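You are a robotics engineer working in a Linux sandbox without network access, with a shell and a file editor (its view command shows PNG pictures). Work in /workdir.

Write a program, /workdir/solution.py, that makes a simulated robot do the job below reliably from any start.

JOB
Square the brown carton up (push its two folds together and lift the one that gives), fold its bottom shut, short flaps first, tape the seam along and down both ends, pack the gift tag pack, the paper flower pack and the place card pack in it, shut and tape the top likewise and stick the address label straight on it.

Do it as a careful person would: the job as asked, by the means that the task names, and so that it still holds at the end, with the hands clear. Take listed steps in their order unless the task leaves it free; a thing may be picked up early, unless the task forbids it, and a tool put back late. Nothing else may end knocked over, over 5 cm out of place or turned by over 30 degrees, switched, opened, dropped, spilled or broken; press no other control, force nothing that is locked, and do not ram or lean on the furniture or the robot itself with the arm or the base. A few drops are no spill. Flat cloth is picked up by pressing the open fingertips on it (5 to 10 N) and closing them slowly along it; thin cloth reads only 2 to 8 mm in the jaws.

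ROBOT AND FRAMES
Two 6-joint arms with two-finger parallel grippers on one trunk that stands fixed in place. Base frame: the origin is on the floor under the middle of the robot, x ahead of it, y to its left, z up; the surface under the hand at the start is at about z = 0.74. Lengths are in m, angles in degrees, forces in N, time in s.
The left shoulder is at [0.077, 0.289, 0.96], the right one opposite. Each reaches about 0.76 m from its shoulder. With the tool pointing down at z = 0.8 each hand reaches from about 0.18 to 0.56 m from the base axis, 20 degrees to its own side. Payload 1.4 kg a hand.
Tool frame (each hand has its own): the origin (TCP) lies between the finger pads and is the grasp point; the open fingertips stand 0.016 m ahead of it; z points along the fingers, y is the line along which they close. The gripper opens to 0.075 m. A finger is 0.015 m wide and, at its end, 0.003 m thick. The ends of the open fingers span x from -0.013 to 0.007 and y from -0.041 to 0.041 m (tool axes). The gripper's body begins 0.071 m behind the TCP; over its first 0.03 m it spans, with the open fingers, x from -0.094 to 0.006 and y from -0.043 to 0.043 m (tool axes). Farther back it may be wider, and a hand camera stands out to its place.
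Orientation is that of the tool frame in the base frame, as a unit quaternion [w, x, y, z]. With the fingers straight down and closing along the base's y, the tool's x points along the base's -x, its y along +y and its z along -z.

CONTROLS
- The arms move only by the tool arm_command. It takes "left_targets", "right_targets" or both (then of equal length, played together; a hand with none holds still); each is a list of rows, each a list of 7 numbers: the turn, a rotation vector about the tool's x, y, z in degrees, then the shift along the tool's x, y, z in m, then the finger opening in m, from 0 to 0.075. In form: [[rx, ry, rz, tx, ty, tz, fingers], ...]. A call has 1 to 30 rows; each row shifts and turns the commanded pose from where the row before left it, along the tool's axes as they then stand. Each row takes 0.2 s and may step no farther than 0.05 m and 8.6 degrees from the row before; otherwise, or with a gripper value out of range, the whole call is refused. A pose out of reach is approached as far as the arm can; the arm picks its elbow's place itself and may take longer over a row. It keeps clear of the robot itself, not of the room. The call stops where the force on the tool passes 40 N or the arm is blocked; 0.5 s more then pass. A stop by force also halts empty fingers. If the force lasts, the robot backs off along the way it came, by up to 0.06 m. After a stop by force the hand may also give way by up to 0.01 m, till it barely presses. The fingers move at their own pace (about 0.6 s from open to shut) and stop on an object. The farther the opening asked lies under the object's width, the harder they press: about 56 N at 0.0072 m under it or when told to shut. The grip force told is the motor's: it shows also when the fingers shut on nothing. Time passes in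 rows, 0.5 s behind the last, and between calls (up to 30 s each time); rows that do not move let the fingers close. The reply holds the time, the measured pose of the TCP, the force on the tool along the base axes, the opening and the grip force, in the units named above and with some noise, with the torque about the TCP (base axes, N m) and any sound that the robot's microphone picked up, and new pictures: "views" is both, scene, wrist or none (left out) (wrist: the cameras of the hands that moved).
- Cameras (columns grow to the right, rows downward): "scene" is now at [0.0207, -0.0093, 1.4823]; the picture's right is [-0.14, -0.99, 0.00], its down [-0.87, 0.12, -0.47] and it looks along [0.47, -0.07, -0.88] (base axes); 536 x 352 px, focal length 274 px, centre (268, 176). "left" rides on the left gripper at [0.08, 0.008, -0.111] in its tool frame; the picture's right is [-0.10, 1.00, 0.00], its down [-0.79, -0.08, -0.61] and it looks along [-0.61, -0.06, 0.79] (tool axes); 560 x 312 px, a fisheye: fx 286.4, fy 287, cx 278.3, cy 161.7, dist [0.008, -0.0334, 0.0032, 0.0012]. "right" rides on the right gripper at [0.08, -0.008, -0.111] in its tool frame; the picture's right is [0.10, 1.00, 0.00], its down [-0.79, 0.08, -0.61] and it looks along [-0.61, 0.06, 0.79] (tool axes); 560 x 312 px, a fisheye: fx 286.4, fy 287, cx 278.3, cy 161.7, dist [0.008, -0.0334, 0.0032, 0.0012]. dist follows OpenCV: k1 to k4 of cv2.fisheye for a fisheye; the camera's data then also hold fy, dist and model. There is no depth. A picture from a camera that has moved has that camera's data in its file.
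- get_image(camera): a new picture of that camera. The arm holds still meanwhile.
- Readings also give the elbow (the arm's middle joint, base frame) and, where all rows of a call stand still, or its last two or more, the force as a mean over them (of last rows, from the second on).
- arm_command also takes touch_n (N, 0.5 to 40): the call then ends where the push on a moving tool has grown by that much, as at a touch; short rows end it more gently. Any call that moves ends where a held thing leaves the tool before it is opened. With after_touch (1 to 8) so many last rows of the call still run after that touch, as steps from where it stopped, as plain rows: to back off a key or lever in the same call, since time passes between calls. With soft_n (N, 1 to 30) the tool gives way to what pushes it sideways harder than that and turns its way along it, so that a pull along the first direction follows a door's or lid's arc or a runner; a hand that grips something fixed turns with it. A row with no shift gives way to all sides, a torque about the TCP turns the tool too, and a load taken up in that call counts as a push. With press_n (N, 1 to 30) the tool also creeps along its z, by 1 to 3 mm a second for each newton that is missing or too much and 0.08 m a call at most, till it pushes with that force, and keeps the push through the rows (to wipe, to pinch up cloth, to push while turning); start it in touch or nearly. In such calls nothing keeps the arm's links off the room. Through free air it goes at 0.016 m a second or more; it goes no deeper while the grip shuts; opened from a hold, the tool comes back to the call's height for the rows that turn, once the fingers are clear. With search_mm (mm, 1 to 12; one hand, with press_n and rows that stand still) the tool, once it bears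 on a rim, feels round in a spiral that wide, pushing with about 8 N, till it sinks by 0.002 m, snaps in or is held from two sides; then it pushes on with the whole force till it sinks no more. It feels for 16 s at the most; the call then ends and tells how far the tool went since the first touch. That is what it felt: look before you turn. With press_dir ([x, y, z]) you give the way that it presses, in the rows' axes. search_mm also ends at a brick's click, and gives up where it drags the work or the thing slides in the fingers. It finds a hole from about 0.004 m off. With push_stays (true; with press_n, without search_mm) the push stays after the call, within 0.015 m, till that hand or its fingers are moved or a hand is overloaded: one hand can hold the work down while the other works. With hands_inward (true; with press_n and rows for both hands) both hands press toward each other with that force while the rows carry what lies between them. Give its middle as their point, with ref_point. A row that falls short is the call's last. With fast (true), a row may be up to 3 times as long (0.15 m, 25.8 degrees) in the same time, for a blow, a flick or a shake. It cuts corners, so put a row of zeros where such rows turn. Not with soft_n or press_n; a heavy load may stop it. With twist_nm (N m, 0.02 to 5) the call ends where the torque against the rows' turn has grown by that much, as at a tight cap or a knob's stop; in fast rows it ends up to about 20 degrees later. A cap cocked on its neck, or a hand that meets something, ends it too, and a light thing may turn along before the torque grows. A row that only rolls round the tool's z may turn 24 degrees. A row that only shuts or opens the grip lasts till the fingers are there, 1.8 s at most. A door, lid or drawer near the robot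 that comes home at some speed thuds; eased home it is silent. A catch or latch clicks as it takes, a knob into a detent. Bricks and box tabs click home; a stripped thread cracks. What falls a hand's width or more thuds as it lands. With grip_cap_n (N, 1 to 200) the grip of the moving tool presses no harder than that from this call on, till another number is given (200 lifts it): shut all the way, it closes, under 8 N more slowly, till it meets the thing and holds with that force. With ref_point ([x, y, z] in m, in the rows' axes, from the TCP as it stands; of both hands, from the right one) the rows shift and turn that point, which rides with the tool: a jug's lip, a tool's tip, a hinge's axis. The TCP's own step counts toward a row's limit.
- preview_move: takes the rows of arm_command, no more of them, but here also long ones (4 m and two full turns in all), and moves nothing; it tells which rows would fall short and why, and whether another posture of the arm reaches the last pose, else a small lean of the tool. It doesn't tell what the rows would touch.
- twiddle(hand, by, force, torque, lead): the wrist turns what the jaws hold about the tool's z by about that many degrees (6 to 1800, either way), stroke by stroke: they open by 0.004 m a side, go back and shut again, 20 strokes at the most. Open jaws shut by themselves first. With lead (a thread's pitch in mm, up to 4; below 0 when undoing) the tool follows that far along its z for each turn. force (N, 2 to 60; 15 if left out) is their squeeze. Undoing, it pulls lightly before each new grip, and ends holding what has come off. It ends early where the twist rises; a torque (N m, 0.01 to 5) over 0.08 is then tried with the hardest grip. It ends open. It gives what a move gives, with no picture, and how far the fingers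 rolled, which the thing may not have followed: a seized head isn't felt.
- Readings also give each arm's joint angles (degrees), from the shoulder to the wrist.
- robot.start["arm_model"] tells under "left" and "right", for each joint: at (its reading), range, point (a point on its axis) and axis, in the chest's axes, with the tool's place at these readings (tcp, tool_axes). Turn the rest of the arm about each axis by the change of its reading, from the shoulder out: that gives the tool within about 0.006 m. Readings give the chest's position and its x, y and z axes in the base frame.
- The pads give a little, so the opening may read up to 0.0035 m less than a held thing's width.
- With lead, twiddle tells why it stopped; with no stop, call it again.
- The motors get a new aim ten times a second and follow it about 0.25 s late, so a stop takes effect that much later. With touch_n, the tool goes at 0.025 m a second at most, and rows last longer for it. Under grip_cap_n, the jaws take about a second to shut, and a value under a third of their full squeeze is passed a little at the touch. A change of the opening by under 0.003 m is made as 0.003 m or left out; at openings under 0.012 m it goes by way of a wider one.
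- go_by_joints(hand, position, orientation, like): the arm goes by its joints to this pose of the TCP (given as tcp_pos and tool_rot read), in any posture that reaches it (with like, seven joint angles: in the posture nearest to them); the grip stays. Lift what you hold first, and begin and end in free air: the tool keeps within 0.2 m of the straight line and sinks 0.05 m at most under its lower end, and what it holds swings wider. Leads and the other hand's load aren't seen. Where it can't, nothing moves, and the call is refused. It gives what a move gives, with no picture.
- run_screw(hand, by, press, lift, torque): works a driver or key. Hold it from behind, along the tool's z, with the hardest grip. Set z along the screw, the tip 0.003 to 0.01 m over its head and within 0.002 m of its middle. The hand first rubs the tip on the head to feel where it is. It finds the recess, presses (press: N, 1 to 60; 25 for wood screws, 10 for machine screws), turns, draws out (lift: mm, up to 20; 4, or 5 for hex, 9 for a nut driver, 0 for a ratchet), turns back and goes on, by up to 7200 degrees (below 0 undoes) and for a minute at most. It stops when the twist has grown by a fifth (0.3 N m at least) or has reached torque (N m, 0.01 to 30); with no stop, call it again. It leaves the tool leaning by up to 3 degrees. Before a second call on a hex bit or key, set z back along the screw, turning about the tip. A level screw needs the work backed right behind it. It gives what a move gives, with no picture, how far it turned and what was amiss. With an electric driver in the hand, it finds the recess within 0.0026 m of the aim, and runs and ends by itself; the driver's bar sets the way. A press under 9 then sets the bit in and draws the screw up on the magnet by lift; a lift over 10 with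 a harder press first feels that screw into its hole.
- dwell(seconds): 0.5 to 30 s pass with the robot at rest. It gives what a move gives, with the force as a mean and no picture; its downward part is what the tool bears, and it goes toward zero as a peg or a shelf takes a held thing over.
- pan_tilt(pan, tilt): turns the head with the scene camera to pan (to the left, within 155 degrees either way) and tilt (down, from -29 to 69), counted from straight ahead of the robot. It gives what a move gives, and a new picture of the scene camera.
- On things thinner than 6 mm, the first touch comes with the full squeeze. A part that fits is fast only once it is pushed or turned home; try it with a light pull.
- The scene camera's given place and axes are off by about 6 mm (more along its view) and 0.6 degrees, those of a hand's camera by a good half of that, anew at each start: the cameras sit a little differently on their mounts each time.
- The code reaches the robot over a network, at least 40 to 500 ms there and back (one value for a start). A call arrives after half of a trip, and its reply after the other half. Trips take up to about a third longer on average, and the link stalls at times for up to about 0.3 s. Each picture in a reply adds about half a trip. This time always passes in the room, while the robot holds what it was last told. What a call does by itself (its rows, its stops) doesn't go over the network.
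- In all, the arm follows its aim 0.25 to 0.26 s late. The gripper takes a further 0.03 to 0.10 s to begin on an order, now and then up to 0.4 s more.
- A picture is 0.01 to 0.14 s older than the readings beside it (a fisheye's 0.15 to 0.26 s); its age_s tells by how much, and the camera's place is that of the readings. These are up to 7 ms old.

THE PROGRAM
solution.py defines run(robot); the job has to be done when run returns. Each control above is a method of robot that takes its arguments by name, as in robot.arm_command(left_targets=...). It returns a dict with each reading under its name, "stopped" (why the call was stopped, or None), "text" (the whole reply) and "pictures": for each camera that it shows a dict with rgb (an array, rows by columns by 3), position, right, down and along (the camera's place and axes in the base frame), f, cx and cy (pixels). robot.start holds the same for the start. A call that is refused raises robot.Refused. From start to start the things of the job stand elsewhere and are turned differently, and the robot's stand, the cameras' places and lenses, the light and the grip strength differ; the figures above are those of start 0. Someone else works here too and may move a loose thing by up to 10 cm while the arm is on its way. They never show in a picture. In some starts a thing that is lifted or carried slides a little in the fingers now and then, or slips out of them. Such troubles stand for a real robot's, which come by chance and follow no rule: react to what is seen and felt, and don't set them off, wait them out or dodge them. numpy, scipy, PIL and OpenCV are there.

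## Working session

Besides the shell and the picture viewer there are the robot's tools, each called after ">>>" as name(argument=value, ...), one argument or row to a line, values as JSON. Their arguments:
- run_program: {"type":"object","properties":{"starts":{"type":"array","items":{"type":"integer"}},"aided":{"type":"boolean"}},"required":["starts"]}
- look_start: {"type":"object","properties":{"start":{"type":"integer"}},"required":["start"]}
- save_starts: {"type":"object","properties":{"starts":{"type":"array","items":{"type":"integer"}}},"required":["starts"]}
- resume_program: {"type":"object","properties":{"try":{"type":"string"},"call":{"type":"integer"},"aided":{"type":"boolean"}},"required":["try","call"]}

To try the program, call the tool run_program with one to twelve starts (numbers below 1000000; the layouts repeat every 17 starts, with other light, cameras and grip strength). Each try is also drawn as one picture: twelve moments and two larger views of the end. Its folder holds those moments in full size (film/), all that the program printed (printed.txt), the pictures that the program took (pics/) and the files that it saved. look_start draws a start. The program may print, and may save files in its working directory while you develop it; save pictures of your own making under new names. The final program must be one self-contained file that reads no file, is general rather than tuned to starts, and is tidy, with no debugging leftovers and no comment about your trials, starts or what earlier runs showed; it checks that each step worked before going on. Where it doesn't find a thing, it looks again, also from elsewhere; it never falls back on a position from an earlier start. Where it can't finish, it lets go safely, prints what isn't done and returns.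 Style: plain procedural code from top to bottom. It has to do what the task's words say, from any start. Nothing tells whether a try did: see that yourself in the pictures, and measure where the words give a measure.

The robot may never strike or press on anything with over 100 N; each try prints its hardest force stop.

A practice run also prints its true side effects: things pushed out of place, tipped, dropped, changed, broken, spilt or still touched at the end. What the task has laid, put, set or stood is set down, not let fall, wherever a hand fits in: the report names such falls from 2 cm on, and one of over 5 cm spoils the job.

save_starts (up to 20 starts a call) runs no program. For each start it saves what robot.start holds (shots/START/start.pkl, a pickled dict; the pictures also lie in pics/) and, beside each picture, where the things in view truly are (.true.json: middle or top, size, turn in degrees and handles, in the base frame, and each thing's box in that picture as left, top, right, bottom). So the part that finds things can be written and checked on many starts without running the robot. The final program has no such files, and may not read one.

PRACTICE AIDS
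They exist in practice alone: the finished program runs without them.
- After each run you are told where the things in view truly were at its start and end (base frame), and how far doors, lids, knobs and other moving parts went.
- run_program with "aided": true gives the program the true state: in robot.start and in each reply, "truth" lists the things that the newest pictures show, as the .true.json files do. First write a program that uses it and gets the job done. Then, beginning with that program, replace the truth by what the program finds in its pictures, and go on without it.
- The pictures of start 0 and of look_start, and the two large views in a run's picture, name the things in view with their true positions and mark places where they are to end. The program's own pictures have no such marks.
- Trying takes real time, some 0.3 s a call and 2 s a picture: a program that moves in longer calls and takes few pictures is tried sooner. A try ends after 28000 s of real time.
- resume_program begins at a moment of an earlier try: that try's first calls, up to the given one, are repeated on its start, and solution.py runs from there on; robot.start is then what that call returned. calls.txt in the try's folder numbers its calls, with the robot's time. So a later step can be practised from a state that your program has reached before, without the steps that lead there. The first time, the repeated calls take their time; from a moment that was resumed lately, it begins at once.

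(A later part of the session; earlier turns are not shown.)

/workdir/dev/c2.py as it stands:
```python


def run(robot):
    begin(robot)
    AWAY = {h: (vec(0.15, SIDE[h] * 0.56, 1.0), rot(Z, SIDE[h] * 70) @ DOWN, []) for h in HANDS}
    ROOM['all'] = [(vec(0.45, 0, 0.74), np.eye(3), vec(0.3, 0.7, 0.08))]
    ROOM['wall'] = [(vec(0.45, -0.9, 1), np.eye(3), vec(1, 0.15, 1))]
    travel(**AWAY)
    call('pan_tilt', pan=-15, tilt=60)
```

```bash
cd /workdir; cat dev/job.py
```

```text
def tru(r=None):
    r = r or shot('scene')
    T = {t['name']: t for t in r['truth']}
    S.setdefault('T', {}).update(T)
    return T


def report(tag=''):
    T = tru()
    a = [t['now'] if 'back' not in n else 180 - t['now'] for n, t in T.items() if n.endswith('wall')]
    fl = ['%s%s %.0f' % (n.split()[2][0], n.split()[3][0].upper(), t['now']) for n, t in T.items() if 'flap' in n]
    c = T.get('brown carton', {})
    print('   ', tag, 'wall', np.round(a[:1], 1), c.get('centre'), c.get('yaw'), c.get('tilt'), 'in', T.get('brown carton inside', {}).get('top'), ' '.join(sorted(fl, key=lambda s: s[1] + s[0])),
          [t for n, t in T.items() if 'tape' in n and 'gun' not in n])
    return T


PARK_G = rot(Z, 35)
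PARK_O = vec(0.36, -0.58, 0.769) - PARK_G @ vec(-0.2, 0.033, 0)


def park_gun():
    t = S['T']['blue tape gun']
    G = rot(Z, t['yaw'])
    o = np.array(t['centre']) + G @ vec(0.141, -0.05, 0)
    hold = vec(-0.213, 0.033, -0.005)
    p0, p1 = o + G @ hold, PARK_O + PARK_G @ hold
    go(right=[(p0 + Z * 0.09, G @ DOWN, 0.06), (p0, G @ DOWN)])
    go(right=(None, None, 0.0), hold=2)
    go(right=[(p0 + Z * 0.035, G @ DOWN), (p1 + Z * 0.035, PARK_G @ DOWN), (p1, PARK_G @ DOWN)], step=0.02)
    go(right=(None, None, 0.06), hold=2)
    go(right=(p1 + Z * 0.09, None))


def square(over=138, shift=0.055):
    t = S['T']['brown carton']
    W = rot(Z, t['yaw'] + 90)
    a, b = W[:, 0], W[:, 1]
    fold = np.array([*t['centre'][:2], 0]) + b * 0.11

    def at(y, z):
        return fold + b * y + Z * z

    def tilt(d):
        return W @ rot(X, d) @ rot(Y, -20) @ DOWN

    def arc(th, tr, f, shift=0.0, d=0.012):
        an = math.radians(th)
        R = tilt(tr)
        c = at(shift - 0.207 - 0.152 * math.cos(an), 0.744 + 0.152 * math.sin(an))
        return push('right', c + d * R[:, 2] - 0.004 * W @ rot(X, tr) @ Y, R, W @ vec(*f))

    def lf(tl, f, shift=0.0, z=0.745, fz=-6):
        return push('left', at(0.006 + shift, z), tilt(-tl), W @ vec(0, -f, fz))
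    RL, RR = tilt(-20), tilt(3)
    go(left=(tipat(at(0.004, 0.80), RL), RL, 0.0), right=(tipat(at(-0.38, 0.82), RR), RR, 0.0))
    go(left=(tipat(at(0.006, 0.75), RL), RL, 0.0), right=(tipat(at(-0.38, 0.75), RR), RR, 0.0), step=0.02)
    go(left=lf(20, 2), right=push('right', at(-0.378, 0.742), RR, [0, 0, -2]), step=0.01)
    go(left=lf(20, 18), right=push('right', at(-0.358, 0.742), RR, W @ vec(0, 22, -1)), step=0.012, turn=4)
    go(left=[lf(20, 18), lf(20, 11), lf(20, 6, fz=-4), lf(20, 3, fz=-2), lf(20, 2, z=0.747, fz=0)],
       right=[arc(9, 3, [0, 22, -1], 0, 0.008), arc(16, 3, [0, 14, -1]), arc(30, 0, [0, 8, -1]), arc(45, -5, [0, 4, -1]), arc(60, -15, [0, 3, -1])], step=0.012, turn=4)
    go(left=[lf(20, 2, z=0.752, fz=0), lf(22, 2, z=0.76, fz=0)], right=[arc(72, -22, [0, 3, -1]), arc(84, -30, [0, 3, -1])], step=0.012, turn=4)
    report('84')
    go(left=lf(25, 3, -shift, z=0.76, fz=0), right=arc(84, -30, [0, 2, -1], -shift), step=0.012, turn=4)
    report('shifted')
    go(left=lf(35, 1, -shift + 0.002, z=0.756, fz=0), right=arc(98, -40, [0, 3, -8], -shift), step=0.012, turn=4)
    report('98')
    R = tilt(-35)
    go(left=[(tipat(at(0.035 - shift, 0.81), R), R), (tipat(at(0.16, 0.92) - a * 0.05, R), R)])
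    go(right=[arc(th, -35, [0, 1, -4], -shift) for th in (115, 128, over)], step=0.012, turn=4)
    S['robot'].dwell(seconds=8)
    report('over')
    go(right=[arc(th, -30, [0, 0, -1], -shift) for th in (120, 105, 90)] + [(tipat(at(-0.25 - shift, 0.91), tilt(-25)), tilt(-25)), (tipat(at(-0.30 - shift, 0.93), tilt(-10)), tilt(-10))], step=0.015, turn=5)
    return report('rest')


def clasp_pose(h, spin):
    s = SIDE[h]
    if h == 'left':
        return rot(Y, spin - 60) @ rot(X, -60) @ rot(Z, -90) @ DOWN
    return rot(Y, spin - 72) @ rot(X, 50) @ rot(Z, -90) @ DOWN


def turn_over(c0, yaw0, c1, yaw1, way):
    """Takes the carton between both hands by its ends and gives it a quarter turn about its length."""
    s0, s1 = (0, 90) if way > 0 else (90, 0)

    def hands(c, yaw, spin, out, f):
        W = rot(Z, yaw)
        return {h: push(h, c + W @ Y * SIDE[h] * (0.111 + out), W @ clasp_pose(h, spin), W @ Y * -SIDE[h] * f + Z * 0.5 * (f > 0), 0.04) for h in HANDS}

    def run(ways, **kw):
        go(**{h: [w[h] for w in ways] for h in HANDS}, **kw)
    top = 0.897
    w = hands(vec(c0[0], c0[1], 0.93), yaw0, s0, 0.05, 0)
    J = {h: jway(h, *w[h]) for h in HANDS}
    go(**J, turn=8.5, step=0.045)
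    run([hands(c0, yaw0, s0, 0.03, 0)])
    run([hands(c0, yaw0, s0, 0.0, 1), hands(c0, yaw0, s0, 0.0, 7)], step=0.01)
    ways = []
    for k in np.linspace(0, 1, 7):
        c = c0 + (c1 - c0) * k
        c[2] = top - 0.015 * (k in (0, 1))
        ways.append(hands(c, yaw0 + (yaw1 - yaw0) * k, s0 + (s1 - s0) * k, 0, 7))
    run(ways + [hands(c1 - Z * 0.004, yaw1, s1, 0, 7)], step=0.015, turn=5)
    report('turned')
    run([hands(c1, yaw1, s1, 0, 0), hands(c1, yaw1, s1, 0.04, 0)], step=0.012)


def stand_up(c0, yaw0, c1, yaw1):
    """Pinches the upper flap that faces the robot and stands the carton on its far end."""
    def pinch(hinge, yaw, slope, g, out=0.0):
        F = rot(Z, yaw) @ rot(Y, slope)
        z = F @ rot(Z, -10) @ X
        return hinge - F[:, 0] * (0.052 + out), frame(z, np.cross(-F[:, 2], z)), g
    W0, W1 = rot(Z, yaw0), rot(Z, yaw1)
    h0 = vec(*c0[:2], 0.894) + W0 @ vec(-0.0455, 0, 0)
    low = h0 + W0 @ vec(-0.012, 0, -0.022)
    go(right=jway('right', *pinch(low + Z * 0.02, yaw0, 35, 0.07, 0.07)), step=0.045, turn=8.5)
    go(right=[pinch(low, yaw0, 35, 0.07, 0.04), pinch(low, yaw0, 35, 0.07)], step=0.02)
    go(right=pinch(h0, yaw0, 35, 0.0), hold=3, step=0.01)
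    report('pinched')
    foot = vec(*c1[:2], TABLE) + W1 @ vec(-0.075, 0, 0)

    def over(t, lift=0.0):
        return foot + W1 @ rot(Y, t) @ vec(-0.167, 0, 0.15) + Z * lift
    mid = (h0 + over(68)) / 2
    go(right=[pinch(vec(mid[0], mid[1], 0.96), (yaw0 + yaw1) / 2, 60, 0.0), pinch(over(68, 0.02), yaw1, 75, 0.0)], step=0.02, turn=6)
    report('hung')
    go(right=[pinch(over(68), yaw1, 75, 0.0), pinch(over(78), yaw1, 76, 0.0), pinch(over(90), yaw1, 76, 0.0)], step=0.012, turn=5)
    report('stood')
    go(right=pinch(over(90), yaw1, 76, 0.05), hold=2)
    go(right=pinch(over(90), yaw1, 65, 0.05, 0.055), step=0.02)
    report('free')


def short_flaps(c, yaw, rim, over=130, wait=6):
    W = rot(Z, yaw)

    def tip(h, a, r=0.047, out=0.0):
        s = SIDE[h]
        F = W @ rot(X, s * a)
        return vec(*c[:2], rim - 0.004) + W @ Y * s * 0.108 + F @ vec(0, s * (0.004 + out), r)
    R = {}
    for h in HANDS:
        wish = W @ rot(X, -SIDE[h] * 38) @ rot(Z, -SIDE[h] * 90) @ DOWN
        R[h] = wish @ posture(h, [tip(h, 0, out=0.03), tip(h, 60), tip(h, over)], [wish] * 3, stiff=(1, 3, 1))
        print(h, rotvec(wish.T @ R[h]))

    def way(h, *a, **k):
        return tipat(tip(h, *a, **k), R[h]), R[h], 0.0
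    go(**{h: jway(h, *way(h, 0, 0.10, 0.04)) for h in HANDS}, step=0.045, turn=8.5)
    go(**{h: [way(h, 0, out=0.03)] for h in HANDS}, step=0.02)
    go(**{h: [way(h, 0)] + [way(h, a) for a in (15, 30, 45)] for h in HANDS}, step=0.01)
    report('45')
    go(**{h: [way(h, a) for a in (60, 75, 90)] for h in HANDS}, step=0.01)
    report('90')
    go(**{h: [way(h, a) for a in (105, 120, over)] for h in HANDS}, step=0.01)
    S['robot'].dwell(seconds=wait)
    report('over')
    go(**{h: [way(h, a) for a in (110, 90, 70, 50)] + [way(h, 30, 0.11, 0.02)] for h in HANDS}, step=0.015)
    report('rest')


def long_flaps(c, yaw, rim, wait=10):
    W = rot(Z, yaw)
    R = {'left': W @ rot(X, -45) @ rot(Y, -35) @ rot(Z, -90) @ DOWN, 'right': W @ rot(X, 46) @ rot(Y, -4) @ DOWN}

    def way(h, a, fu=0, fv=0, up=0.0):
        s, an = SIDE[h], math.radians(a)
        u = 0.076 * math.sin(an) - 0.025
        v = max(0.076 * math.cos(an) - 0.008, u / max(math.tan(an), 1e-3) + 0.003)
        return push(h, vec(*c[:2], rim + v + up) + W @ vec(s * (0.076 - u), s * 0.035, 0), R[h], W @ vec(-s * fu, 0, -fv), 0.0)

    def run(ways, **kw):
        go(**{h: [way(h, *w) for w in ways] for h in HANDS}, **kw)
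    go(**{h: [(S['cmd'][h][0] * (1, 1, 0) + Z * (rim + 0.11), None)] + jway(h, *way(h, 0, up=0.03)) for h in HANDS}, step=0.03)
    run([(0, 0, 0, 0.005), (0, 1, 1), (10, 2.5, 6), (20, 3, 8)], step=0.008)
    report('20')
    run([(32, 3, 8), (45, 2, 7)], step=0.01)
    report('45')
    run([(60, 1, 7), (75, 0.5, 7), (90, 0, 8)], step=0.01)
    S['robot'].dwell(seconds=wait)
    report('90')
    run([(75,), (60,), (50,), (45, 0, 0, 0.04)], step=0.015)
    report('rest')


def get_gun():
    t = S['T']['blue tape gun']
    G = rot(Z, t['yaw'])
    o = np.array(t['centre']) + G @ vec(0.141, -0.05, 0)
    go(right=jway('right', o + G @ GP + Z * 0.10, G @ GR, 0.06), turn=8.5, step=0.045)
    go(right=(o + G @ GP, G @ GR), step=0.02)
    go(right=(None, None, 0.0), hold=2)
    go(right=gun_way(o + Z * 0.17, G), step=0.03)


def hold_seam(c, yaw, rim, w=0.06, f=12):
    W = rot(Z, yaw)
    R = W @ rot(X, -48) @ rot(Z, -90) @ DOWN
    p = vec(*c[:2], rim) + W @ Y * w
    go(left=[(tipat(p + Z * 0.08, R), R, 0.045)])
    go(left=[push('left', p + Z * 0.04, R, -Z * 2), push('left', p + Z * 0.02, R, -Z * 8), push('left', p + Z * 0.003, R, -Z * f)], step=0.012)


def gun_true():
    T = S['T']
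    t = T.get('blue tape gun')
    o, G = gun_read()
    print('      gun read', o.round(3), 'true', t['centre'], 'exp', (o - G @ vec(0.141, -0.05, 0)).round(3), [n for n in T if 'tape' in n])


def sync(h, p, R):
    S['last'] = S['robot'].go_by_joints(hand=h, position=[float(v) for v in p], orientation=mat_to_quat(R))
    S['n'] += 1
    S['cmd'][h] = (np.asarray(p, float), R)


def put_gun(o=PARK_O, G=PARK_G):
    go(right=[gun_way(o + Z * 0.17, G), gun_way(o + Z * 0.03, G)], step=0.04)
    go(right=[gun_way(o + Z * 0.006, G), (o + G @ GP, G @ GR)], step=0.01)
    go(right=(None, None, 0.06), hold=2)
    go(right=(o + G @ GP + Z * 0.12, G @ GR))


def aim(az, tilt, roll):
    return rot(Z, az) @ rot(Y, -tilt) @ rot(Z, roll - az) @ DOWN


def spin(c0, c1, psi0, psi1, rim, loc, n):
    R = {'left': aim(-45, 50, 0), 'right': aim(42, 34, 0)}

    def way(h, k, out=0.0, up=0.0):
        W = rot(Z, psi0 + (psi1 - psi0) * k)
        return tipat(c0 + (c1 - c0) * k + Z * (rim - 0.02 + up) + W @ (vec(*loc, 0) + vec(*n, 0) * (0.005 + out)) * SIDE[h], R[h]), R[h], 0.0
    go(**{h: jway(h, *way(h, 0, 0.015, 0.045)) for h in HANDS}, step=0.045, turn=8.5)
    go(**{h: [way(h, 0, 0.015), way(h, 0)] + [way(h, k) for k in np.linspace(0, 1, 10)[1:]] + [way(h, 1, 0.015), way(h, 1, 0.02, 0.06)] for h in HANDS}, step=0.02)


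def box_true(rim):
    T = report()
    t = T['brown carton']
    return vec(*t['centre'][:2], 0) + rot(Z, t['yaw']) @ Y * (0.0755 if t['centre'][2] > 0.83 else -0.0755), (t['yaw'] + 90 + 90) % 180 - 90


def take_gun(o=PARK_O, G=PARK_G):
    go(right=jway('right', o + G @ GP + Z * 0.10, G @ GR, 0.06), turn=8.5, step=0.045)
    go(right=(o + G @ GP, G @ GR), step=0.02)
    go(right=(None, None, 0.0), hold=2)
    go(right=gun_way(o + Z * 0.17, G), step=0.03)


def swing(o0, G0, o1, G1, n=8):
    v = np.radians(rotvec(G0.T @ G1))
    return [gun_way(o0 + (o1 - o0) * k, G0 @ Rot.from_rotvec(v * k).as_matrix()) for k in np.linspace(0, 1, n + 1)[1:]]


def settle(h, p, R, g=None):
    q, Q = pose(h)
    d = p - q
    go(**{h: (S['cmd'][h][0] + d, None, g)})


def seam_hand(c, psi, rim, up, f, back=0.0):
    W = rot(Z, psi)
    return push('left', c + W @ Y * 0.07 + Z * (rim + up), W @ rot(X, -48) @ rot(Z, -90) @ DOWN, -Z * f - W @ Y * back, 0.052)


def hold_seam(c, psi, rim):
    go(left=jway('left', *seam_hand(c, psi, rim, 0.08, 0)), step=0.045, turn=8.5)
    go(left=[seam_hand(c, psi, rim, *w) for w in ((0.04, 2), (0.02, 8), (0.003, 13))], step=0.012)


def unhold(c, psi, rim):
    go(left=[seam_hand(c, psi, rim, 0.003, 0), seam_hand(c, psi, rim, 0.07, 0)], step=0.02)


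def take_gun(o=PARK_O, G=PARK_G):
    go(right=jway('right', o + G @ GP + Z * 0.10, G @ GR, 0.06), turn=8.5, step=0.045)
    go(right=(o + G @ GP + Z * 0.01, G @ GR), step=0.02)
    settle('right', o + G @ GP, G @ GR)
    go(right=(None, None, 0.0), hold=2)
    go(right=gun_way(o + Z * 0.06, G), step=0.02)


def put_gun(o0, G0, o=PARK_O, G=PARK_G):
    go(right=swing(o0, G0, o + Z * 0.06, G), step=0.045)
    d = (o - gun_read()[0]) * (1, 1, 0)
    go(right=[gun_way(o + d + Z * 0.006, G), (o + d + G @ GP, G @ GR)], step=0.015)
    go(right=(None, None, 0.06), hold=2)
    go(right=(o + G @ GP + Z * 0.12, G @ GR))


def strip(c, psi, rim, e=96, F=7):
    W = rot(Z, psi); u = W @ Y; n = W @ X
    G = gun_axes(u, e)
    off = vec(0, 0, 0.012)
    def at(s, z): return c + u * s + Z * (rim + z) + off
    def do(*ws, step=0.01, back=0):
        r = go(right=[gun_way(at(s, z), G, f) for s, z, f in ws], left=[seam_hand(c, psi, rim, 0.003, 13, back)], step=step)
        o, _ = gun_read()
        print(ws[-1][:2], 'read s %.3f z %.3f v %.3f' % ((o - c) @ u, o[2] - rim, (o - c) @ n), force('right'), heard(r))
        return (o - c) @ u, o[2] - rim, (o - c) @ n
    N = np.zeros(3)
    go(right=swing(PARK_O + Z * 0.06, PARK_G, at(-0.22, 0.05), G), step=0.045)
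    s, z0, v = do((0.0, 0.05, N), step=0.03)
    off -= n * v
    shot('left')
    s, z, v = do((0.0, -0.008, N))
    off[2] = z - 0.0125 - (z0 - 0.05 - off[2])
    print('off', off)
    s, z, v = do((0.0, 0.0125, -Z * F), (0.025, 0.0125, -Z * F))
    off -= n * v
    shot('left')
    s, z, v = do((-0.05, 0.0125, -Z * F))
    off -= n * v
    s, z1, v = do((-0.11, 0.0125, -Z * F))
    shot('left')
    for k in range(4):
        s, z, v = do((-0.135 - 0.012 * k, 0.0125, -Z * F))
        if z < z1 - 0.012:
            break
    s, z, v = do((-0.14, -0.025, N), step=0.02)
    off -= n * v
    s, z, v = do((-0.1225, -0.025, u * 6), back=6)
    off -= n * v
    do((-0.1225, -0.06, u * 6 - Z), back=6)
    do((-0.1225, -0.01, u * 6 + Z), back=6)
    do((-0.1225, 0.02, u * 6 + Z), back=6)
    do((-0.12, 0.045, N), (-0.23, 0.05, N), step=0.03)
    return at(-0.23, 0.05), G


def half_turn(c1, rim):
    c, psi = box_true(rim)
    spin(c, c1, psi, -102, rim, (-0.075, 0.075), (-1, 0))
    c, psi = box_true(rim)
    spin(c, c1, psi % 180, -5, rim, (0.055, 0.11), (0, 1))
    return box_true(rim)


def flip(c0, psi0, c1, F=10):
    RR = aim(60, 45, 0)

    def way(c, psi, z, th, b, out, f):
        B = rot(Z, psi) @ rot(Y, th - 12)
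        u = B @ Y
        R = B @ rot(X, b - 90) @ rot(Z, -90) @ DOWN
        edge = R[:, 0] * (0.005 if b > 5 else -0.007 if b < -5 else 0)
        return {'left': push('left', c + Z * z + u * (0.111 + out) - edge, R, -u * f + Z * 0.06 * f, 0.05),
                'right': push('right', c + Z * z - u * (0.113 + out), RR, u * f + Z * 0.06 * f, 0.0)}

    def run(ways, **kw):
        go(**{h: [w[h] for w in ways] for h in HANDS}, **kw)
    w = way(c0, psi0, 0.93, 0, 30, 0.04, 0)
    go(**{h: jway(h, *w[h]) for h in HANDS}, turn=8.5, step=0.045)
    run([way(c0, psi0, 0.847, 0, 28, 0.025, 0)], step=0.025)
    run([way(c0, psi0, 0.847, 0, 28, 0.0, 1), way(c0, psi0, 0.847, 0, 28, 0.0, F)], step=0.01)
    report('clasped')
    ways = [way(c0, psi0, 0.87, 0, 28, 0, F)]
    for k in np.linspace(0, 1, 13)[1:]:
        ways.append(way(c0 + (c1 - c0) * min(1, 2 * k), np.interp(k, [0, 0.5, 1], [psi0, -10, -20]), np.interp(k, [0, 0.15, 0.6, 1], [0.87, 0.895, 0.895, 0.83]),
                        180 * k, np.interp(k, [0, 0.5, 1], [28, -5, -40]), 0, F))
    run(ways[:7], step=0.015, turn=6)
    report('half')
    run(ways[7:], step=0.015, turn=6)
    report('turned')
    run([way(c1, -20, 0.796, 180, -40, 0, F)], step=0.008)
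    report('down')
    run([way(c1, -20, 0.80, 180, -40, 0, 0), way(c1, -20, 0.81, 180, -40, 0.025, 0), way(c1, -20, 0.93, 180, -40, 0.04, 0)], step=0.015)
    report('free')


def resync(up=0.0):
    if up:
        go(**{h: (S['cmd'][h][0] + Z * up, None) for h in HANDS})
    for h in HANDS:
        sync(h, *pose(h))


def quarter_turn(c0, psi0, c1, psi1, F=8):
    CL = {'left': rot(X, -52) @ rot(Z, -88) @ DOWN, 'right': rot(X, 44) @ rot(Z, -66) @ DOWN}

    def way(c, psi, th, out, f):
        W = rot(Z, psi)
        return {h: push(h, c + W @ Y * SIDE[h] * (0.115 + out), W @ rot(Y, th - 73) @ CL[h], -W @ Y * SIDE[h] * f + Z * 0.06 * f, 0.0) for h in HANDS}

    def run(ways, **kw):
        go(**{h: [w[h] for w in ways] for h in HANDS}, **kw)
    top = max(c0[2], c1[2]) + 0.045
    run([way(c0 + Z * 0.03, psi0, 10, 0.03, 0), way(c0, psi0, 0, 0.025, 0)], step=0.025)
    run([way(c0, psi0, 0, 0.0, 1), way(c0, psi0, 0, 0.0, F)], step=0.01)
    ways = []
    for k in np.linspace(0, 1, 7):
        c = c0 + (c1 - c0) * k
        c[2] = np.interp(k, [0, 0.25, 0.6, 1], [c0[2] + 0.02, top, top, c1[2] + 0.02])
        ways.append(way(c, psi0 + (psi1 - psi0) * k, 90 * k, 0, F))
    run(ways[:3], step=0.015, turn=6)
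    if report('30')['brown carton']['tilt'] in (0, 1, 2, 88, 89, 90):
        run([way(c0 + Z * 0.045, psi0, 30, 0.03, 0)])
        return S['T']
    run(ways[3:], step=0.015, turn=6)
    report('turned')
    run([way(c1 - Z * 0.008, psi1, 90, 0, F), way(c1 - Z * 0.004, psi1, 90, 0, 0), way(c1, psi1, 90, 0.03, 0), way(c1 + Z * 0.04, psi1, 70, 0.035, 0)], step=0.012)
    return report('free')


def flip(c0, psi0, c1, F=8, z0=0.805, dx=-0.015, g=0.0):
    RR = aim(60, 45, 0)

    def way(c, psi, z, th, b, out, f):
        B = rot(Z, psi) @ rot(Y, th - 12)
        u = B @ Y
        R = B @ rot(X, b - 90) @ rot(Z, -90) @ DOWN
        return {'left': push('left', c + Z * z + u * (0.112 + out), R, -u * f + Z * 0.1 * f, g),
                'right': push('right', c + Z * z - u * (0.112 + out), RR, u * f + Z * 0.1 * f, 0.0)}

    def run(ways, **kw):
        go(**{h: [w[h] for w in ways] for h in HANDS}, **kw)
    c0 = c0 + rot(Z, psi0) @ X * dx
    w = way(c0, psi0, 0.93, 0, 30, 0.04, 0)
    go(**{h: jway(h, *w[h]) for h in HANDS}, turn=8.5, step=0.045)
    run([way(c0, psi0, z0, 0, 30, 0.025, 0)], step=0.025)
    run([way(c0, psi0, z0, 0, 30, 0.0, 1), way(c0, psi0, z0, 0, 30, 0.0, F)], step=0.01)
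    report('clasped')
    ways = [way(c0, psi0, z0 + 0.04, 0, 30, 0, F)]
    z1 = TABLE + 0.907 - z0
    for k in np.linspace(0, 1, 13)[1:]:
        ways.append(way(c0 + (c1 - c0) * min(1, 2 * k), np.interp(k, [0, 0.5, 1], [psi0, -10, -20]), np.interp(k, [0, 0.3, 0.8, 1], [z0 + 0.04, 0.89, 0.89, z1 + 0.03]),
                        180 * k, np.interp(k, [0, 0.5, 1], [28, -5, -35]), 0, F))
    for i in range(0, 13, 2):
        run(ways[max(0, i - 1):i + 1], step=0.015, turn=6)
        report(i * 15)
    run([way(c1, -20, z1 - 0.008, 180, -35, 0, F)], step=0.008)
    report('down')
    run([way(c1, -20, z1, 180, -35, 0, 0), way(c1, -20, z1, 180, -35, 0.025, 0), way(c1, -20, 0.95, 180, -35, 0.04, 0)], step=0.015)
    report('free')


def flip(c0, psi0, c1, F=8, z0=0.805, dx=-0.012):
    RR = aim(60, 45, 0)

    def way(c, psi, z, th, out, f):
        B = rot(Z, psi) @ rot(Y, th - 20)
        u = B @ Y
        R = B @ rot(X, np.interp(th, [0, 75, 130], [30, 5, -15]) - 90) @ rot(Z, -90) @ DOWN
        return {'left': push('left', c + Z * z + u * (0.112 + out), R, -u * f + Z * 0.1 * f, 0.0),
                'right': push('right', c + Z * z - u * (0.112 + out), RR, u * f + Z * 0.1 * f, 0.0)}

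    def run(ways, **kw):
        go(**{h: [w[h] for w in ways] for h in HANDS}, **kw)
    c0 = c0 + rot(Z, psi0) @ X * dx
    w = way(c0, psi0, 0.93, 0, 0.04, 0)
    go(**{h: jway(h, *w[h]) for h in HANDS}, turn=8.5, step=0.045)
    run([way(c0, psi0, z0, 0, 0.025, 0)], step=0.025)
    run([way(c0, psi0, z0, 0, 0.0, 1), way(c0, psi0, z0, 0, 0.0, F)], step=0.01)
    z1 = TABLE + 0.907 - z0
    for k, z, th in ((0.3, 0.845, 25), (0.6, 0.858, 55), (0.8, 0.87, 90), (0.9, 0.892, 125)):
        run([way(c0 + (c1 - c0) * k, psi0 * (1 - k), z, th, 0, F)], step=0.008, turn=6)
    run([way(c1, 0, z1 - 0.008, 130, 0, F)], step=0.008)
    run([way(c1, 0, z1, 130, 0, 0), way(c1, 0, z1, 130, 0.025, 0), way(c1, 0, 0.95, 100, 0.04, 0)], step=0.015)
    report('free')


def short_flaps(c, yaw, rim, over=150, waits=(4,), r0=0.058):
    W = rot(Z, yaw)

    def tip(h, a, r=r0, out=0.0):
        s = SIDE[h]
        F = W @ rot(X, s * a)
        return vec(*c[:2], rim - 0.004) + W @ Y * s * 0.108 + F @ vec(0, s * (0.004 + out), r)
    R = {}
    for h in HANDS:
        wish = W @ rot(X, -SIDE[h] * 26) @ rot(Z, -SIDE[h] * 90) @ DOWN
        R[h] = wish @ posture(h, [tip(h, 0, out=0.03), tip(h, 60), tip(h, over)], [wish] * 3, stiff=(1, 3, 1))
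        print(h, rotvec(wish.T @ R[h]))

    def way(h, *a, **k):
        return tipat(tip(h, *a, **k), R[h]), R[h], 0.0
    go(**{h: jway(h, *way(h, 0, 0.11, 0.06)) for h in HANDS}, step=0.045, turn=8.5)
    go(**{h: [way(h, 0, 0.045, 0.06)] for h in HANDS}, step=0.02)
    go(**{h: [way(h, 0, 0.05)] + [way(h, a) for a in (15, 30, 45, 60, 75, 90)] for h in HANDS}, step=0.01)
    report('90')
    for wait in waits:
        go(**{h: [way(h, a) for a in (90, 105, 120, over)] for h in HANDS}, step=0.01)
        S['robot'].dwell(seconds=wait)
        report('over')
        go(**{h: [way(h, a) for a in (110, 90, 70, 50)] for h in HANDS}, step=0.015)
        report('rest after %s' % wait)
    go(**{h: [way(h, 20, 0.10, 0.03)] for h in HANDS}, step=0.015)


def spread(c, yaw, rim, wait=2):
    W = rot(Z, yaw)
    R = {'left': W @ rot(X, -45) @ rot(Y, -35) @ rot(Z, -90) @ DOWN, 'right': W @ rot(X, 46) @ rot(Y, -4) @ DOWN}

    def way(h, a, fu=0, fv=0, up=0.0):
        s, an = SIDE[h], math.radians(a)
        u = 0.076 * math.sin(an) - 0.025
        v = 0.076 * math.cos(an) - 0.012
        return push(h, vec(*c[:2], rim + v + up) + W @ vec(-s * (0.076 + u), s * 0.02, 0), R[h], W @ vec(-s * fu, 0, -fv), 0.0)

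    def run(ways, **kw):
        go(**{h: [way(h, *w) for w in ways] for h in HANDS}, **kw)
    go(**{h: [(S['cmd'][h][0] * (1, 1, 0) + Z * (rim + 0.12), None)] + jway(h, *way(h, 0, up=0.04)) for h in HANDS}, step=0.03)
    run([(0, 0, 0, 0.005), (0, 1, 1), (10, 2.5, 5)], step=0.008)
    run([(20, 3, 6), (28, 3, 6)], step=0.008)
    S['robot'].dwell(seconds=wait)
    run([(10,), (0,), (0, 0, 0, 0.05)], step=0.015)
    report('rest')
```

```bash
cd /workdir; cat dev/q4.py; sed -n 90,179p dev/mot.py; cat dev/mk.sh dev/y_dev.py dev/z_dev.py dev/off.py; cat dev/l1.py; cat /tmp/c14.py
```

```text
def spread_short(c, yaw, rim, wait=2):
    W = rot(Z, yaw)
    R = {h: W @ rot(X, -SIDE[h] * 45) @ rot(Z, -SIDE[h] * 90) @ DOWN for h in HANDS}

    def way(h, a, fu=0, fv=0, up=0.0):
        s, an = SIDE[h], math.radians(a)
        u = 0.076 * math.sin(an) - 0.025
        v = 0.076 * math.cos(an) - 0.02
        return push(h, vec(*c[:2], rim + v + up) + W @ Y * s * (0.112 + u), R[h], W @ vec(0, s * fu, -fv), 0.0)

    def run(ways, **kw):
        go(**{h: [way(h, *w) for w in ways] for h in HANDS}, **kw)
    go(**{h: jway(h, *way(h, 0, up=0.05)) for h in HANDS}, step=0.04)
    run([(0, 0, 0, 0.005), (0, 1, 1), (10, 2, 3), (25, 2, 4), (45, 2, 4)], step=0.01)
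    S['robot'].dwell(seconds=wait)
    report('45')
    run([(20,), (0,), (0, 0, 0, 0.05)], step=0.02)
    report('rest')


def grasp_for(h, p, yaw):
    best = None
    for k in (0, 180):
        for pitch in (0, -10, 10):
            R = rot(Z, yaw + k) @ rot(Y, pitch) @ DOWN
            m = min(ik(h, p + Z * dz, R)[1] for dz in (0, 0.07))
            sc = min(m, 12) - abs(pitch) * 0.3
            if best is None or sc > best[0]:
                best = (sc, m, R)
    return best[1:]


def pick(h, p, R, w):
    go(**{h: [(S['cmd'][h][0] * (1, 1, 0) + Z * 0.97, None)] + jway(h, p + Z * 0.16, R, 0.075) + [(p + Z * 0.04, R)]}, step=0.045, turn=8.5)
    settle(h, p + Z * 0.04, R)
    go(**{h: (S['cmd'][h][0] - Z * 0.04, None)}, step=0.02)
    go(**{h: (None, None, w - 0.007)}, hold=2)
    go(**{h: (p + Z * 0.06, R)}, step=0.03)


def packs_now():
    T = tru()
    print('   ', [(n[:5], t['centre'], t['yaw'], t['tilt']) for n, t in T.items() if 'pack' in n])


def pack(name, c, psi, x, roll, turn, floor, stage):
    t = S['T'][name]
    L, w, hgt = t['size']
    top = TABLE + hgt
    p, yaw = vec(*t['centre'][:2], top - 0.002), t['yaw']
    m, R = grasp_for('right', p, yaw)
    print(name, m)
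    if m < 5:
        m, R = grasp_for('left', p, yaw)
        print('ferry', m)
        pick('left', p, R, w)
        q = vec(*stage, p[2])
        Q = rot(Z, (0 - yaw + 90) % 180 - 90) @ R
        go(left=[(q + Z * 0.06, Q), (q + Z * 0.002, Q)], step=0.025)
        go(left=(None, None, 0.075), hold=2)
        go(left=[(q + Z * 0.07, Q), (vec(0.3, 0.25, 0.93), DOWN)])
        packs_now()
        t = S['T'][name]
        p, yaw = vec(*t['centre'][:2], top - 0.002), t['yaw']
        m, R = grasp_for('right', p, yaw)
    pick('right', p, R, w)
    W = rot(Z, psi)
    Q0 = W @ rot(Z, turn) @ DOWN
    Q = W @ rot(Y, -np.sign(x) * roll) @ rot(Z, turn) @ DOWN
    q = vec(*c[:2], floor + 0.004 + 0.028 * math.sin(math.radians(roll)) + (hgt - 0.002) * math.cos(math.radians(roll))) + W @ vec(x, 0.003 if turn else 0, 0)
    mid = q - W @ X * x * (0.6 if turn else 0)
    go(right=[(vec(*p[:2], 0.965), R)] + [(vec(*mid[:2], 0.965), Q)], step=0.04)
    shot('right')
    go(right=[(mid + Z * 0.03, Q), (q, Q)], step=0.02)
    shot('right')
    packs_now()
    go(right=(None, None, w + 0.009), hold=2)
    go(right=[(q - Q[:, 2] * 0.035, Q), (vec(*mid[:2], 0.95), Q)], step=0.025)
    shot('right')
    packs_now()
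    report()


def run(robot):
    init(robot); S['quiet'] = 2
    resync(0.07)
    c, psi = box_true(0.907)
    flip(c, psi, vec(0.44, -0.17, 0))
    rim = 0.833
    c, psi = box_true(rim)
    spread(c, psi, rim)
    spread_short(c, psi, rim)
    go(left=jway('left', vec(0.3, 0.25, 0.96), DOWN))
    c, psi = box_true(rim)
    print(c, psi, S['n'])
    S['quiet'] = 0
    pack('gift tag pack', c, psi, 0.028, 15, 90, 0.748, (0.36, 0.02))
    S['quiet'] = 2
    c, psi = box_true(rim)
    pack('paper flower pack', c, psi, -0.027, 15, 90, 0.748, (0.36, 0.02))
    c, psi = box_true(rim)
    pack('place card pack', c, psi, -0.022, 0, 0, 0.782, (0.36, 0.02))
    c, psi = box_true(rim)
    short_flaps(c, psi, rim, over=150, waits=(6,))
    long_flaps(c, psi, rim, wait=3)
    S['pic'] = r
    log('pic', cam, None, r)
    return r


def log(kind, tag, cmd, r):
    import pickle
    with open('log.pkl', 'ab') as f:
        pickle.dump((S['n'], kind, tag, cmd, {k: v for k, v in r.items() if k != 'pictures'}, {c: {a: b for a, b in p.items() if a != 'rgb'} for c, p in r.get('pictures', {}).items()}), f)


def tipat(p, R):
    return np.asarray(p, float) - R[:, 2] * 0.016


def push(h, tip, R, f, g=None):
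    return (*loaded(h, tipat(tip, R), R, f, np.asarray(tip, float)), g)


def truth(r=None, only=''):
    r = r or S.get('pic')
    out = []
    for t in r.get('truth', []):
        if only in t['name']:
            n = t['name'].replace('brown carton', 'C').replace(' flap', '').replace('bottom', 'B').replace('top', 'T')
            if 'now' in t:
                out.append('%s %.1f' % (n, t['now']))
            elif 'centre' in t and (only or 'pack' not in n and 'feeder' not in n and 'leaflet' not in n):
                out.append('%s %s y%.0f t%s' % (n, t['centre'], t['yaw'], t['tilt']))
            elif 'top' in t:
                out.append('%s %s' % (n, t['top']))
    print('     T:', '; '.join(out))


CAM_P = {'left': vec(0.08, 0.008, -0.111), 'right': vec(0.08, -0.008, -0.111)}


def look_pose(h, cam, target, off=20):
    """Tool pose that puts the camera at cam, with target off degrees above the picture's middle."""
    d = unit(np.asarray(target) - cam)
    a = math.radians(37.6 - off)
    dt = vec(-math.sin(a), 0, math.cos(a))
    best = None
    for k in range(0, 360, 10):
        F = frame(d, rot(d, k) @ np.cross(d, vec(0.3, 0.5, 0.8)))
        R = F @ frame(dt, X).T
        p = cam - R @ CAM_P[h]
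        q, m = ik(h, p, R)
        low = min((p + R @ vec(x, y, z))[2] for x, y, z in [(0, .04, .016), (0, -.04, .016), (-.094, .045, -.07), (-.094, -.045, -.07)])
        sc = min(m, 15) + min(low - 0.82, 0) * 300 - abs(q[5]) * 0.02
        if best is None or sc > best[0]:
            best = (sc, p, R, m, low)
    print('look', best[1], best[3], best[4])
    return best[1], best[2]


def jway(h, p, R, g=None, via=()):
    """Waypoints that lead to a pose along a straight line in joint space."""
    qs = [ik(h, *S['cmd'][h])[0]] + [np.array(v, float) for v in via] + [ik(h, p, R)[0]]
    out = []
    for a, b in zip(qs, qs[1:]):
        n = max(1, math.ceil(np.abs(b - a).max() / 6))
        out += [(*fk(h, a + (b - a) * (i + 1) / n), g) for i in range(n)]
    return out


GP = vec(-0.195, 0.033, -0.007)
GR = frame(-Z, X)


def gun_axes(u, e):
    e = math.radians(e)
    gx = -(u * math.cos(e) + Z * math.sin(e))
    gy = -u * math.sin(e) + Z * math.cos(e)
    return np.column_stack([gx, gy, np.cross(gx, gy)])


def gun_way(o, G, f=(0, 0, 0)):
    o = np.asarray(o, float)
    return (*loaded('right', o + G @ GP, G @ GR, f, o, [0, 0, 4.0], o + G @ vec(-0.11, 0.04, 0)), 0.0)


def gun_read():
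    p, R = pose('right')
    G = R @ GR.T
    return p - G @ GP, G


def heard(r):
    return [w.strip() for l in r['text'].split('\n') if l.startswith('heard:') for w in l[6:].split(',')]
#!/bin/bash
# mk.sh [X.py] [RUNDIR CALL]: dev build; mk.sh final: clean build
cd /workdir
if [ "$1" = final ]; then cat src/?_*.py > solution.py; python3 -m py_compile solution.py && date; exit; fi
cat src/?_*.py dev/y_dev.py > solution.py; [ -n "$1" ] && [ "$1" != - ] && cat dev/$1 >> solution.py
python3 - "$2" "$3" >> solution.py <<'PY'
import sys,glob,pickle,base64
if sys.argv[1]:
    call=int(sys.argv[2])
    f=open(glob.glob('/workdir/runs/%s*'%sys.argv[1])[0]+'/state.pkl','rb'); st=None
    while True:
        try: n,*s=pickle.load(f)
        except EOFError: break
        if n==call: st=s
    assert st is not None
    print('\nRESUME_CALL=%d\nRESUME=%r'%(call,base64.b64encode(pickle.dumps(st))))
else: print('\nRESUME_CALL=0\nRESUME=None')
PY
cat dev/z_dev.py >> solution.py; python3 -m py_compile solution.py && date



import pickle as _pk, base64 as _b64
np.set_printoptions(precision=4, suppress=True, linewidth=200)
TRUTH = {}


class Proxy:
    """Dev only: counts and logs calls, keeps the program's state before each of them."""

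    def __init__(self, robot):
        self.r = robot
        self.start = robot.start
        self.n = RESUME_CALL
        TRUTH.update({t['name']: t for t in robot.start.get('truth', [])})

    def keep(self):
        st = {k: v for k, v in S.items() if k not in ('robot', 'reply')}
        with open('state.pkl', 'ab') as f:
            _pk.dump((self.n, st, ROOM, TRUTH), f)

    def __getattr__(self, name):
        f = getattr(self.r, name)
        if name == 'Refused':
            return f

        def call(**kw):
            self.keep()
            r = f(**kw)
            self.n += 1
            TRUTH.update({t['name']: t for t in r.get('truth', [])})
            import sys
            fr = sys._getframe(1); tags = []
            while fr:
                tags.append('%s:%d' % (fr.f_code.co_name, fr.f_lineno)); fr = fr.f_back
            with open('log.pkl', 'ab') as g:
                _pk.dump(dict(n=self.n, name=name, kw=kw, tags=tags, aim=dict(S.get('aim', {})), zero=dict(S.get('zero', {})), reply={k: v for k, v in r.items() if k != 'pictures'},
                              pics={c: {a: b for a, b in p.items() if a != 'rgb'} for c, p in r.get('pictures', {}).items()}), g)
            odd = [l for l in r['text'].split('\n') if not l.startswith(('t:', 'left_', 'right_', 'chest', 'head', 'left joints', 'right joints', 'pictures', 'stops so far', 'heard'))]
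            if odd and name == 'arm_command':
                print('  #%d' % self.n, [t for t in tags[:6] if t.split(':')[0] not in ('call', 'play', 'go', 'travel')][:2], ' | '.join(odd)[:150])
            return r
        return call


_begin, _run = begin, run


def begin(robot):
    _begin(robot)
    if RESUME:
        st, room, tr = _pk.loads(_b64.b64decode(RESUME))
        S.update(st); ROOM.update(room); TRUTH.update({**tr, **TRUTH})


def run(robot):
    p = Proxy(robot)
    try:
        _run(p)
    finally:
        p.keep()
import json, glob, pickle, os, time
for _f in sorted(glob.glob('/workdir/src/?_*.py')): exec(compile(open(_f).read(),_f,'exec'))
from PIL import Image
np.set_printoptions(precision=4, suppress=True, linewidth=200)
def reset():
    S.clear(); ROOM.clear()
    S.update(zero={h: np.zeros(6) for h in HANDS}, load={h: np.zeros((0, 4)) for h in HANDS}, colours={}, mount={c: np.zeros(6) for c in ('scene',)+HANDS}, grip=dict.fromkeys(HANDS,0.075), sounds=[])
reset()
def rd(n): return glob.glob('/workdir/runs/%s*'%n)[0]
def readlog(n):
    f=open(rd(n)+'/log.pkl','rb'); L=[]
    while True:
        try: L.append(pickle.load(f))
        except EOFError: break
    for a,b in zip(L,L[1:]): b['reply']={**{k:v for k,v in a['reply'].items() if k!='truth'},**b['reply']}
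    files={}
    for g in sorted(glob.glob(rd(n)+'/pics/*.png')):
        b=os.path.basename(g)
        if not b.startswith('000_'): files.setdefault(b[:-4].split('_')[1],[]).append(g)
    for c in files:
        E=[e for e in L if c in e['pics']]
        for e,g in zip(E[::-1],files[c][::-1]): e['pics'][c]['file']=g
    return L
def picof(e,c=None):
    c=c or list(e['pics'])[0]
    p=dict(e['pics'][c]); p['rgb']=np.asarray(Image.open(p['file']).convert('RGB'))
    return develop(c,dict(e['reply'],pictures={c:p}))
def truth(e): return {t['name']:t for t in e['reply'].get('truth',[])}
def stateat(n,call):
    f=open(rd(n)+'/state.pkl','rb')
    while True:
        k,st,room,tr=pickle.load(f)
        if k==call: S.update(st); ROOM.clear(); ROOM.update(room); return tr
def save(im,n='a'): Image.fromarray(np.ascontiguousarray(im)).save('/workdir/pics/%s.png'%n)
def overlay(pic,parts,sc=1,edges=None,col=(0,255,0)):
    im=cv2.resize(pic['rgb'],None,fx=sc,fy=sc,interpolation=cv2.INTER_CUBIC).copy()
    t=np.linspace(0,1,9)[:,None]
    for _,c in parts:
        for a,b in rim_edges(pic,c):
            px=(np.clip(project(pic,c[a]*t+c[b]*(1-t)),-2000,2000)+0.5)*sc-0.5
            cv2.polylines(im,[np.round(px*8).astype(np.int32)],False,col,1,cv2.LINE_AA,3)
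    if edges is not None:
        for p in edges[2]: cv2.circle(im,tuple(np.round((p+0.5)*sc-0.5).astype(int).tolist()),1,(255,0,255),-1)
    return im
def tile(ims,cols):
    h=max(i.shape[0] for i in ims); w=max(i.shape[1] for i in ims)
    M=np.zeros((h*((len(ims)+cols-1)//cols),w*cols,3),np.uint8)
    for k,i in enumerate(ims): M[k//cols*h:k//cols*h+i.shape[0],k%cols*w:k%cols*w+i.shape[1]]=i if i.ndim==3 else i[...,None]
    return M
if os.path.exists('/workdir/pics/a.png'): os.remove('/workdir/pics/a.png')
if os.path.exists('/workdir/dev/lay.pkl'): LAY=pickle.load(open('/workdir/dev/lay.pkl','rb'))


def errs():
    out = []
    for n in PACKS:
        if n in TRUTH:
            out.append(np.r_[(WHERE[n][:2] - TRUTH[n]['centre'][:2]) * 1000, wrap(WHERE[n][2] - TRUTH[n]['yaw'], 180)].round().astype(int).tolist())
    t = TRUTH['address label']
    out.append(np.r_[((flat(WHERE['feeder']) - rot(Z, WHERE['feeder'][2]) @ X * 0.033)[:2] - t['centre'][:2]) * 1000, wrap(WHERE['feeder'][2] - t['yaw'] - 90)].round().astype(int).tolist())
    print('errs', out)


def lab(tag):
    call('get_image', camera='scene')
    t = TRUTH['address label']
    print(tag, t['centre'], t['yaw'], t['tilt'], 'gap', gap('left'), 'tcp', pose('left')[0].round(3), S['reply']['left_ft_force'], S['sounds'], TRUTH.get('label feeder', {}).get('centre'))


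def run(robot):
    begin(robot)
    get_ready()
    print(S['zero'], S['mount'], robot.n)
    errs()
    h = 'left'
    for n in list(PACKS) + ['feeder']:
        target = flat(WHERE[n], 0.77 if n != 'feeder' else 0.81)
        q = viewpoints(h, target, 0.2, 0.26, 35)
        pic = look_from(h, q[np.linalg.norm(q - true_joints(h), axis=1).argmin()])
        print(n, locate(n, [pic], WHERE[n], 0.05, (-10, 0, 10)), S['seen'])
    errs()
    W = rot(Z, WHERE['feeder'][2])
    edge = flat(WHERE['feeder'], 0.815) - W @ X * 0.083
    best = max((W @ rot(Y, 30) @ frame(X, s * Y) for s in (1, -1)), key=lambda R: leeway(ik(h, edge, R)))
    R = best
    print('leeway', leeway(ik(h, edge, R)), ik(h, edge, R).round())
    at = edge + W @ X * 0.015
    travel(grip=0.03, left=tip(at - R[:, 2] * 0.06, R))
    look(h)
    go(left=[tip(at, R)], step=0.015)
    look(h)
    fingers(h, 0.0)
    look(h); lab('pinched')
    go(left=[tip(at - W @ X * 0.02 + Z * 0.01, R)], step=0.01)
    look(h); lab('pulled 2')
    go(left=[tip(at - W @ X * 0.05 + Z * 0.04, R)], step=0.01)
    look(h); lab('pulled 5')
    go(left=[tip(at - W @ X * 0.05 + Z * 0.10, R)], step=0.02)
    look(h); lab('up')
exec(open('/workdir/dev/off.py').read())
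exec(open('/tmp/c2.py').read().split("for run in")[0].split('\n',2)[2])
L=readlog('064_start34')
h,n='right','gift tag pack'
def paths(L,h):
    q=None; out=[]
    for a,e in zip([None]+L,L):
        way=[]
        if e['name']=='arm_command' and h+'_targets' in e['kw']:
            rows=np.array(e['kw'][h+'_targets']); p,R=fk(h,read_joints(h,e['reply']))
            for r in rows[::-1]:
                way.append(ik(h,p,R)); R=R@turn(r[:3]).T; p=p-R@r[3:6]
        out.append(way[::-1])
    return out
W=paths(L,h)
def slack(b):
    s=np.zeros(6); q=None; out=[]
    for way in W:
        for x in way:
            if q is not None: s=np.clip(s-(x-q),-b,b)
            q=x
        out.append(s/b)
    return np.array(out)
I=[k for k,e in enumerate(L) if h in e['pics'] and n in truth(e)][7:]
Q=np.array([read_joints(h,L[k]['reply']) for k in I]); C=np.array([truth(L[k])[n]['centre'] for k in I]); T=np.array([gtorque(h,q) for q in Q]); tl=np.array([truth(L[k])[n]['tilt'] for k in I])
SL=slack(0.8)[I]
o=[1e-4]*6
def solve(feats,show=True):
    # feats: list of (joint, values, prior)
    sp=np.r_[[1,1,1,3,3,4],[20]*3,20,20,[f[2] for f in feats]]
    def f(x):
        d=np.zeros_like(Q)
        for (j,v,_),c in zip(feats,x[11:]): d[:,j]+=c*v
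        p,R=fk(h,Q+x[:6]+d)
        up=R@turn(vec(x[9],x[10],0))@-Z
        return np.r_[((p+R@x[6:9]/1000-C)*1000).ravel(),(np.degrees(np.arccos(up[:,2]))-tl)*1.5,x/sp]
    r=least_squares(f,np.zeros(len(sp)),x_scale=sp); e=r.fun[:3*len(Q)].reshape(-1,3)
    return r,e
r,e=solve([])
p,_=fk(h,Q); rad=(p-(0.06,-0.3,0))[:,:2]; tang=np.c_[-rad[:,1],rad[:,0]]/(rad**2).sum(1)[:,None]
a=np.degrees(-(e[:,:2]*tang).sum(1)/1000)
print([(int(q),round(float(x),1),int(s)) for q,x,s in sorted(zip(Q[:,0],a,SL[:,0]))])
cands={}
for j in range(6):
    cands['hy%d'%j]=[(j,SL[:,j],1)]
    if 0<j<5: cands['g%d'%j]=[(j,-T[:,j]/vec(1,8,5,1,1,0.3)[j],2)]; cands['sg%d'%j]=[(j,-np.tanh(T[:,j]/0.05),1)]
    cands['lin%d'%j]=[(j,(Q[:,j]-Q[:,j].mean())/50,1)]
    for k in (1,2,3,4,6): cands['h%d_%d'%(k,j)]=[(j,np.sin(np.radians(k*Q[:,j])),1),(j,np.cos(np.radians(k*Q[:,j])),1)]
use=[];names=[]
for it in range(5):
    sc={k:solve(use+v)[0].cost for k,v in cands.items() if k not in names}
    ks=sorted(sc,key=sc.get); names.append(ks[0]); use+=cands[ks[0]]; r,e=solve(use)
    print([(k,round(sc[k])) for k in ks[:4]],e.std(0).round(1),r.x[:6].round(1),r.x[11:].round(2))
```

```bash
cd /workdir; ls runs | tail -30; ls /tmp/c*.py; sed -n 1,25p /tmp/c2.py; cat dev/c3.py
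```

```text
047_start0
048_start0
049_start0
050_start0
051_start0
052_start0
053_start0
054_start0
055_start0
056_start0
057_start0
058_start0
059_start0
060_start0
061_start0
061_start13
061_start3
061_start9
062_start17
062_start18
062_start19
062_start20
062_start21
062_start22
062_start23
062_start24
062_start25
063_start26
063_start34
064_start34
/tmp/c.py
/tmp/c10.py
/tmp/c11.py
/tmp/c12.py
/tmp/c13.py
/tmp/c14.py
/tmp/c2.py
/tmp/c3.py
/tmp/c4.py
/tmp/c5.py
/tmp/c6.py
/tmp/c7.py
/tmp/c8.py
/tmp/c9.py
exec(open('/workdir/dev/off.py').read())
D=pickle.load(open('/tmp/cal.pkl','rb'))
def gtorque(h,q):
    (sh,up),(el,fo),(wr,be),(p,R)=links(h,q)
    t=joint_torques(h,q,[(Z*9.81*0.9,p+R@vec(-0.04,0,-0.11))])
    t4=joint_torques(h,q,[(Z*9.81*0.4,wr)]); t4[4:]=0
    t3=joint_torques(h,q,[(Z*9.81*1.4,el+fo@vec(-0.05,0,0.13))]); t3[3:]=0
    t2=joint_torques(h,q,[(Z*9.81*1.4,sh+up@vec(0,0,0.13))]); t2[2:]=0
    return t+t4+t3+t2
for run in ('061_start0','061_start3','061_start9','061_start13'):
  for h in HANDS:
    E=[d for d in D if d['run']==run and d['pic']['camera']==h and d['share']>0.45]
    if not E: continue
    for d in E: d['tau']=gtorque(h,d['pic']['joints'][h])
    def res(x,mode):
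        out=[]
        for d in E:
            z=x[:6]+0
            if mode>=1: z=z-x[12:18]*d['tau']/vec(1,8,5,1,1,0.3)
            if mode>=2: z=z-x[18:24]*np.tanh(d['tau']/0.05)
            pic=dict(d['pic']); pic.update(camera_pose(pic,{h:z},x[6:12]))
            out.append(((project(pic,d['pts'])-d['px'])*d['nrm']).sum(1))
        return out
    for mode in (0,1,2):
        sp=np.r_[[3]*6,[0.3]*3,[2.5]*3,[1]*6,[0.5]*6]


def run(robot):
    begin(robot)
    S['zero'] = {'left': vec(0.13, 0.47, 0.37, 2.35, -0.83, -0.74), 'right': vec(-0.27, -0.07, 0.35, 3.6, -0.5, 1.16)}
    S['aim'] = {h: (*pose(h), []) for h in HANDS}
    ROOM['beyond'] = [(vec(0.45, 0, TABLE), np.eye(3), vec(0.3, 0.7, 0.08)), (vec(0.4, -0.87, 1), np.eye(3), vec(1, 0.1, 1)), (vec(0.82, -0.2, 0.835), rot(Y, 23), vec(0.09, 0.3, 0.19))]
    rng = np.random.default_rng(1)
    for h, n in (('right', 'gift tag pack'), ('left', 'paper flower pack')):
        travel(**{OTHER[h]: AWAY[OTHER[h]]})
        t = TRUTH[n]
        p = vec(*t['centre']) + Z * 0.006
        R = max((rot(Z, t['yaw'] + k) @ DOWN for k in (0, 180)), key=lambda R: leeway(ik(h, p, R)))
        travel(grip=0.075, **{h: (p + Z * 0.13, R, [])})
        go(**{h: [(p, R, [])]})
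        fingers(h, 0.0)
        go(**{h: [(p + Z * 0.14, R, [])]})
        S['load'][h] = np.array([(0.02, 0, 0.006, 0.035), (-0.02, 0, 0.006, 0.035)])
        Q = rng.uniform((-30, -25, 30, -80, 15, -110), (85, 80, 160, 80, 165, 110), (20000, 6))
        P, _ = fk(h, Q)
        Q = Q[(P[:, 2] < 1.0) & (P[:, 0] > 0.25) & (np.abs(P[:, 1] + 0.1 - SIDE[h] * 0.15) < 0.3)]
        Q = Q[(room_gap(h, Q) > 0.03) & (arm_gap({h: Q, OTHER[h]: true_joints(OTHER[h])}) > 0.08)]
        for q in varied(Q, true_joints(h), 36):
            try:
                travel(**{h: (*fk(h, q), [])})
            except Trouble as e:
                print(e)
                continue
            call('get_image', camera=h)
        travel(**{h: (p + Z * 0.14, R, [])})
        go(**{h: [(p, R, [])]})
        fingers(h, 0.075)
        go(**{h: [(p + Z * 0.14, R, [])]})
        S['load'][h] = np.zeros((0, 4))
```

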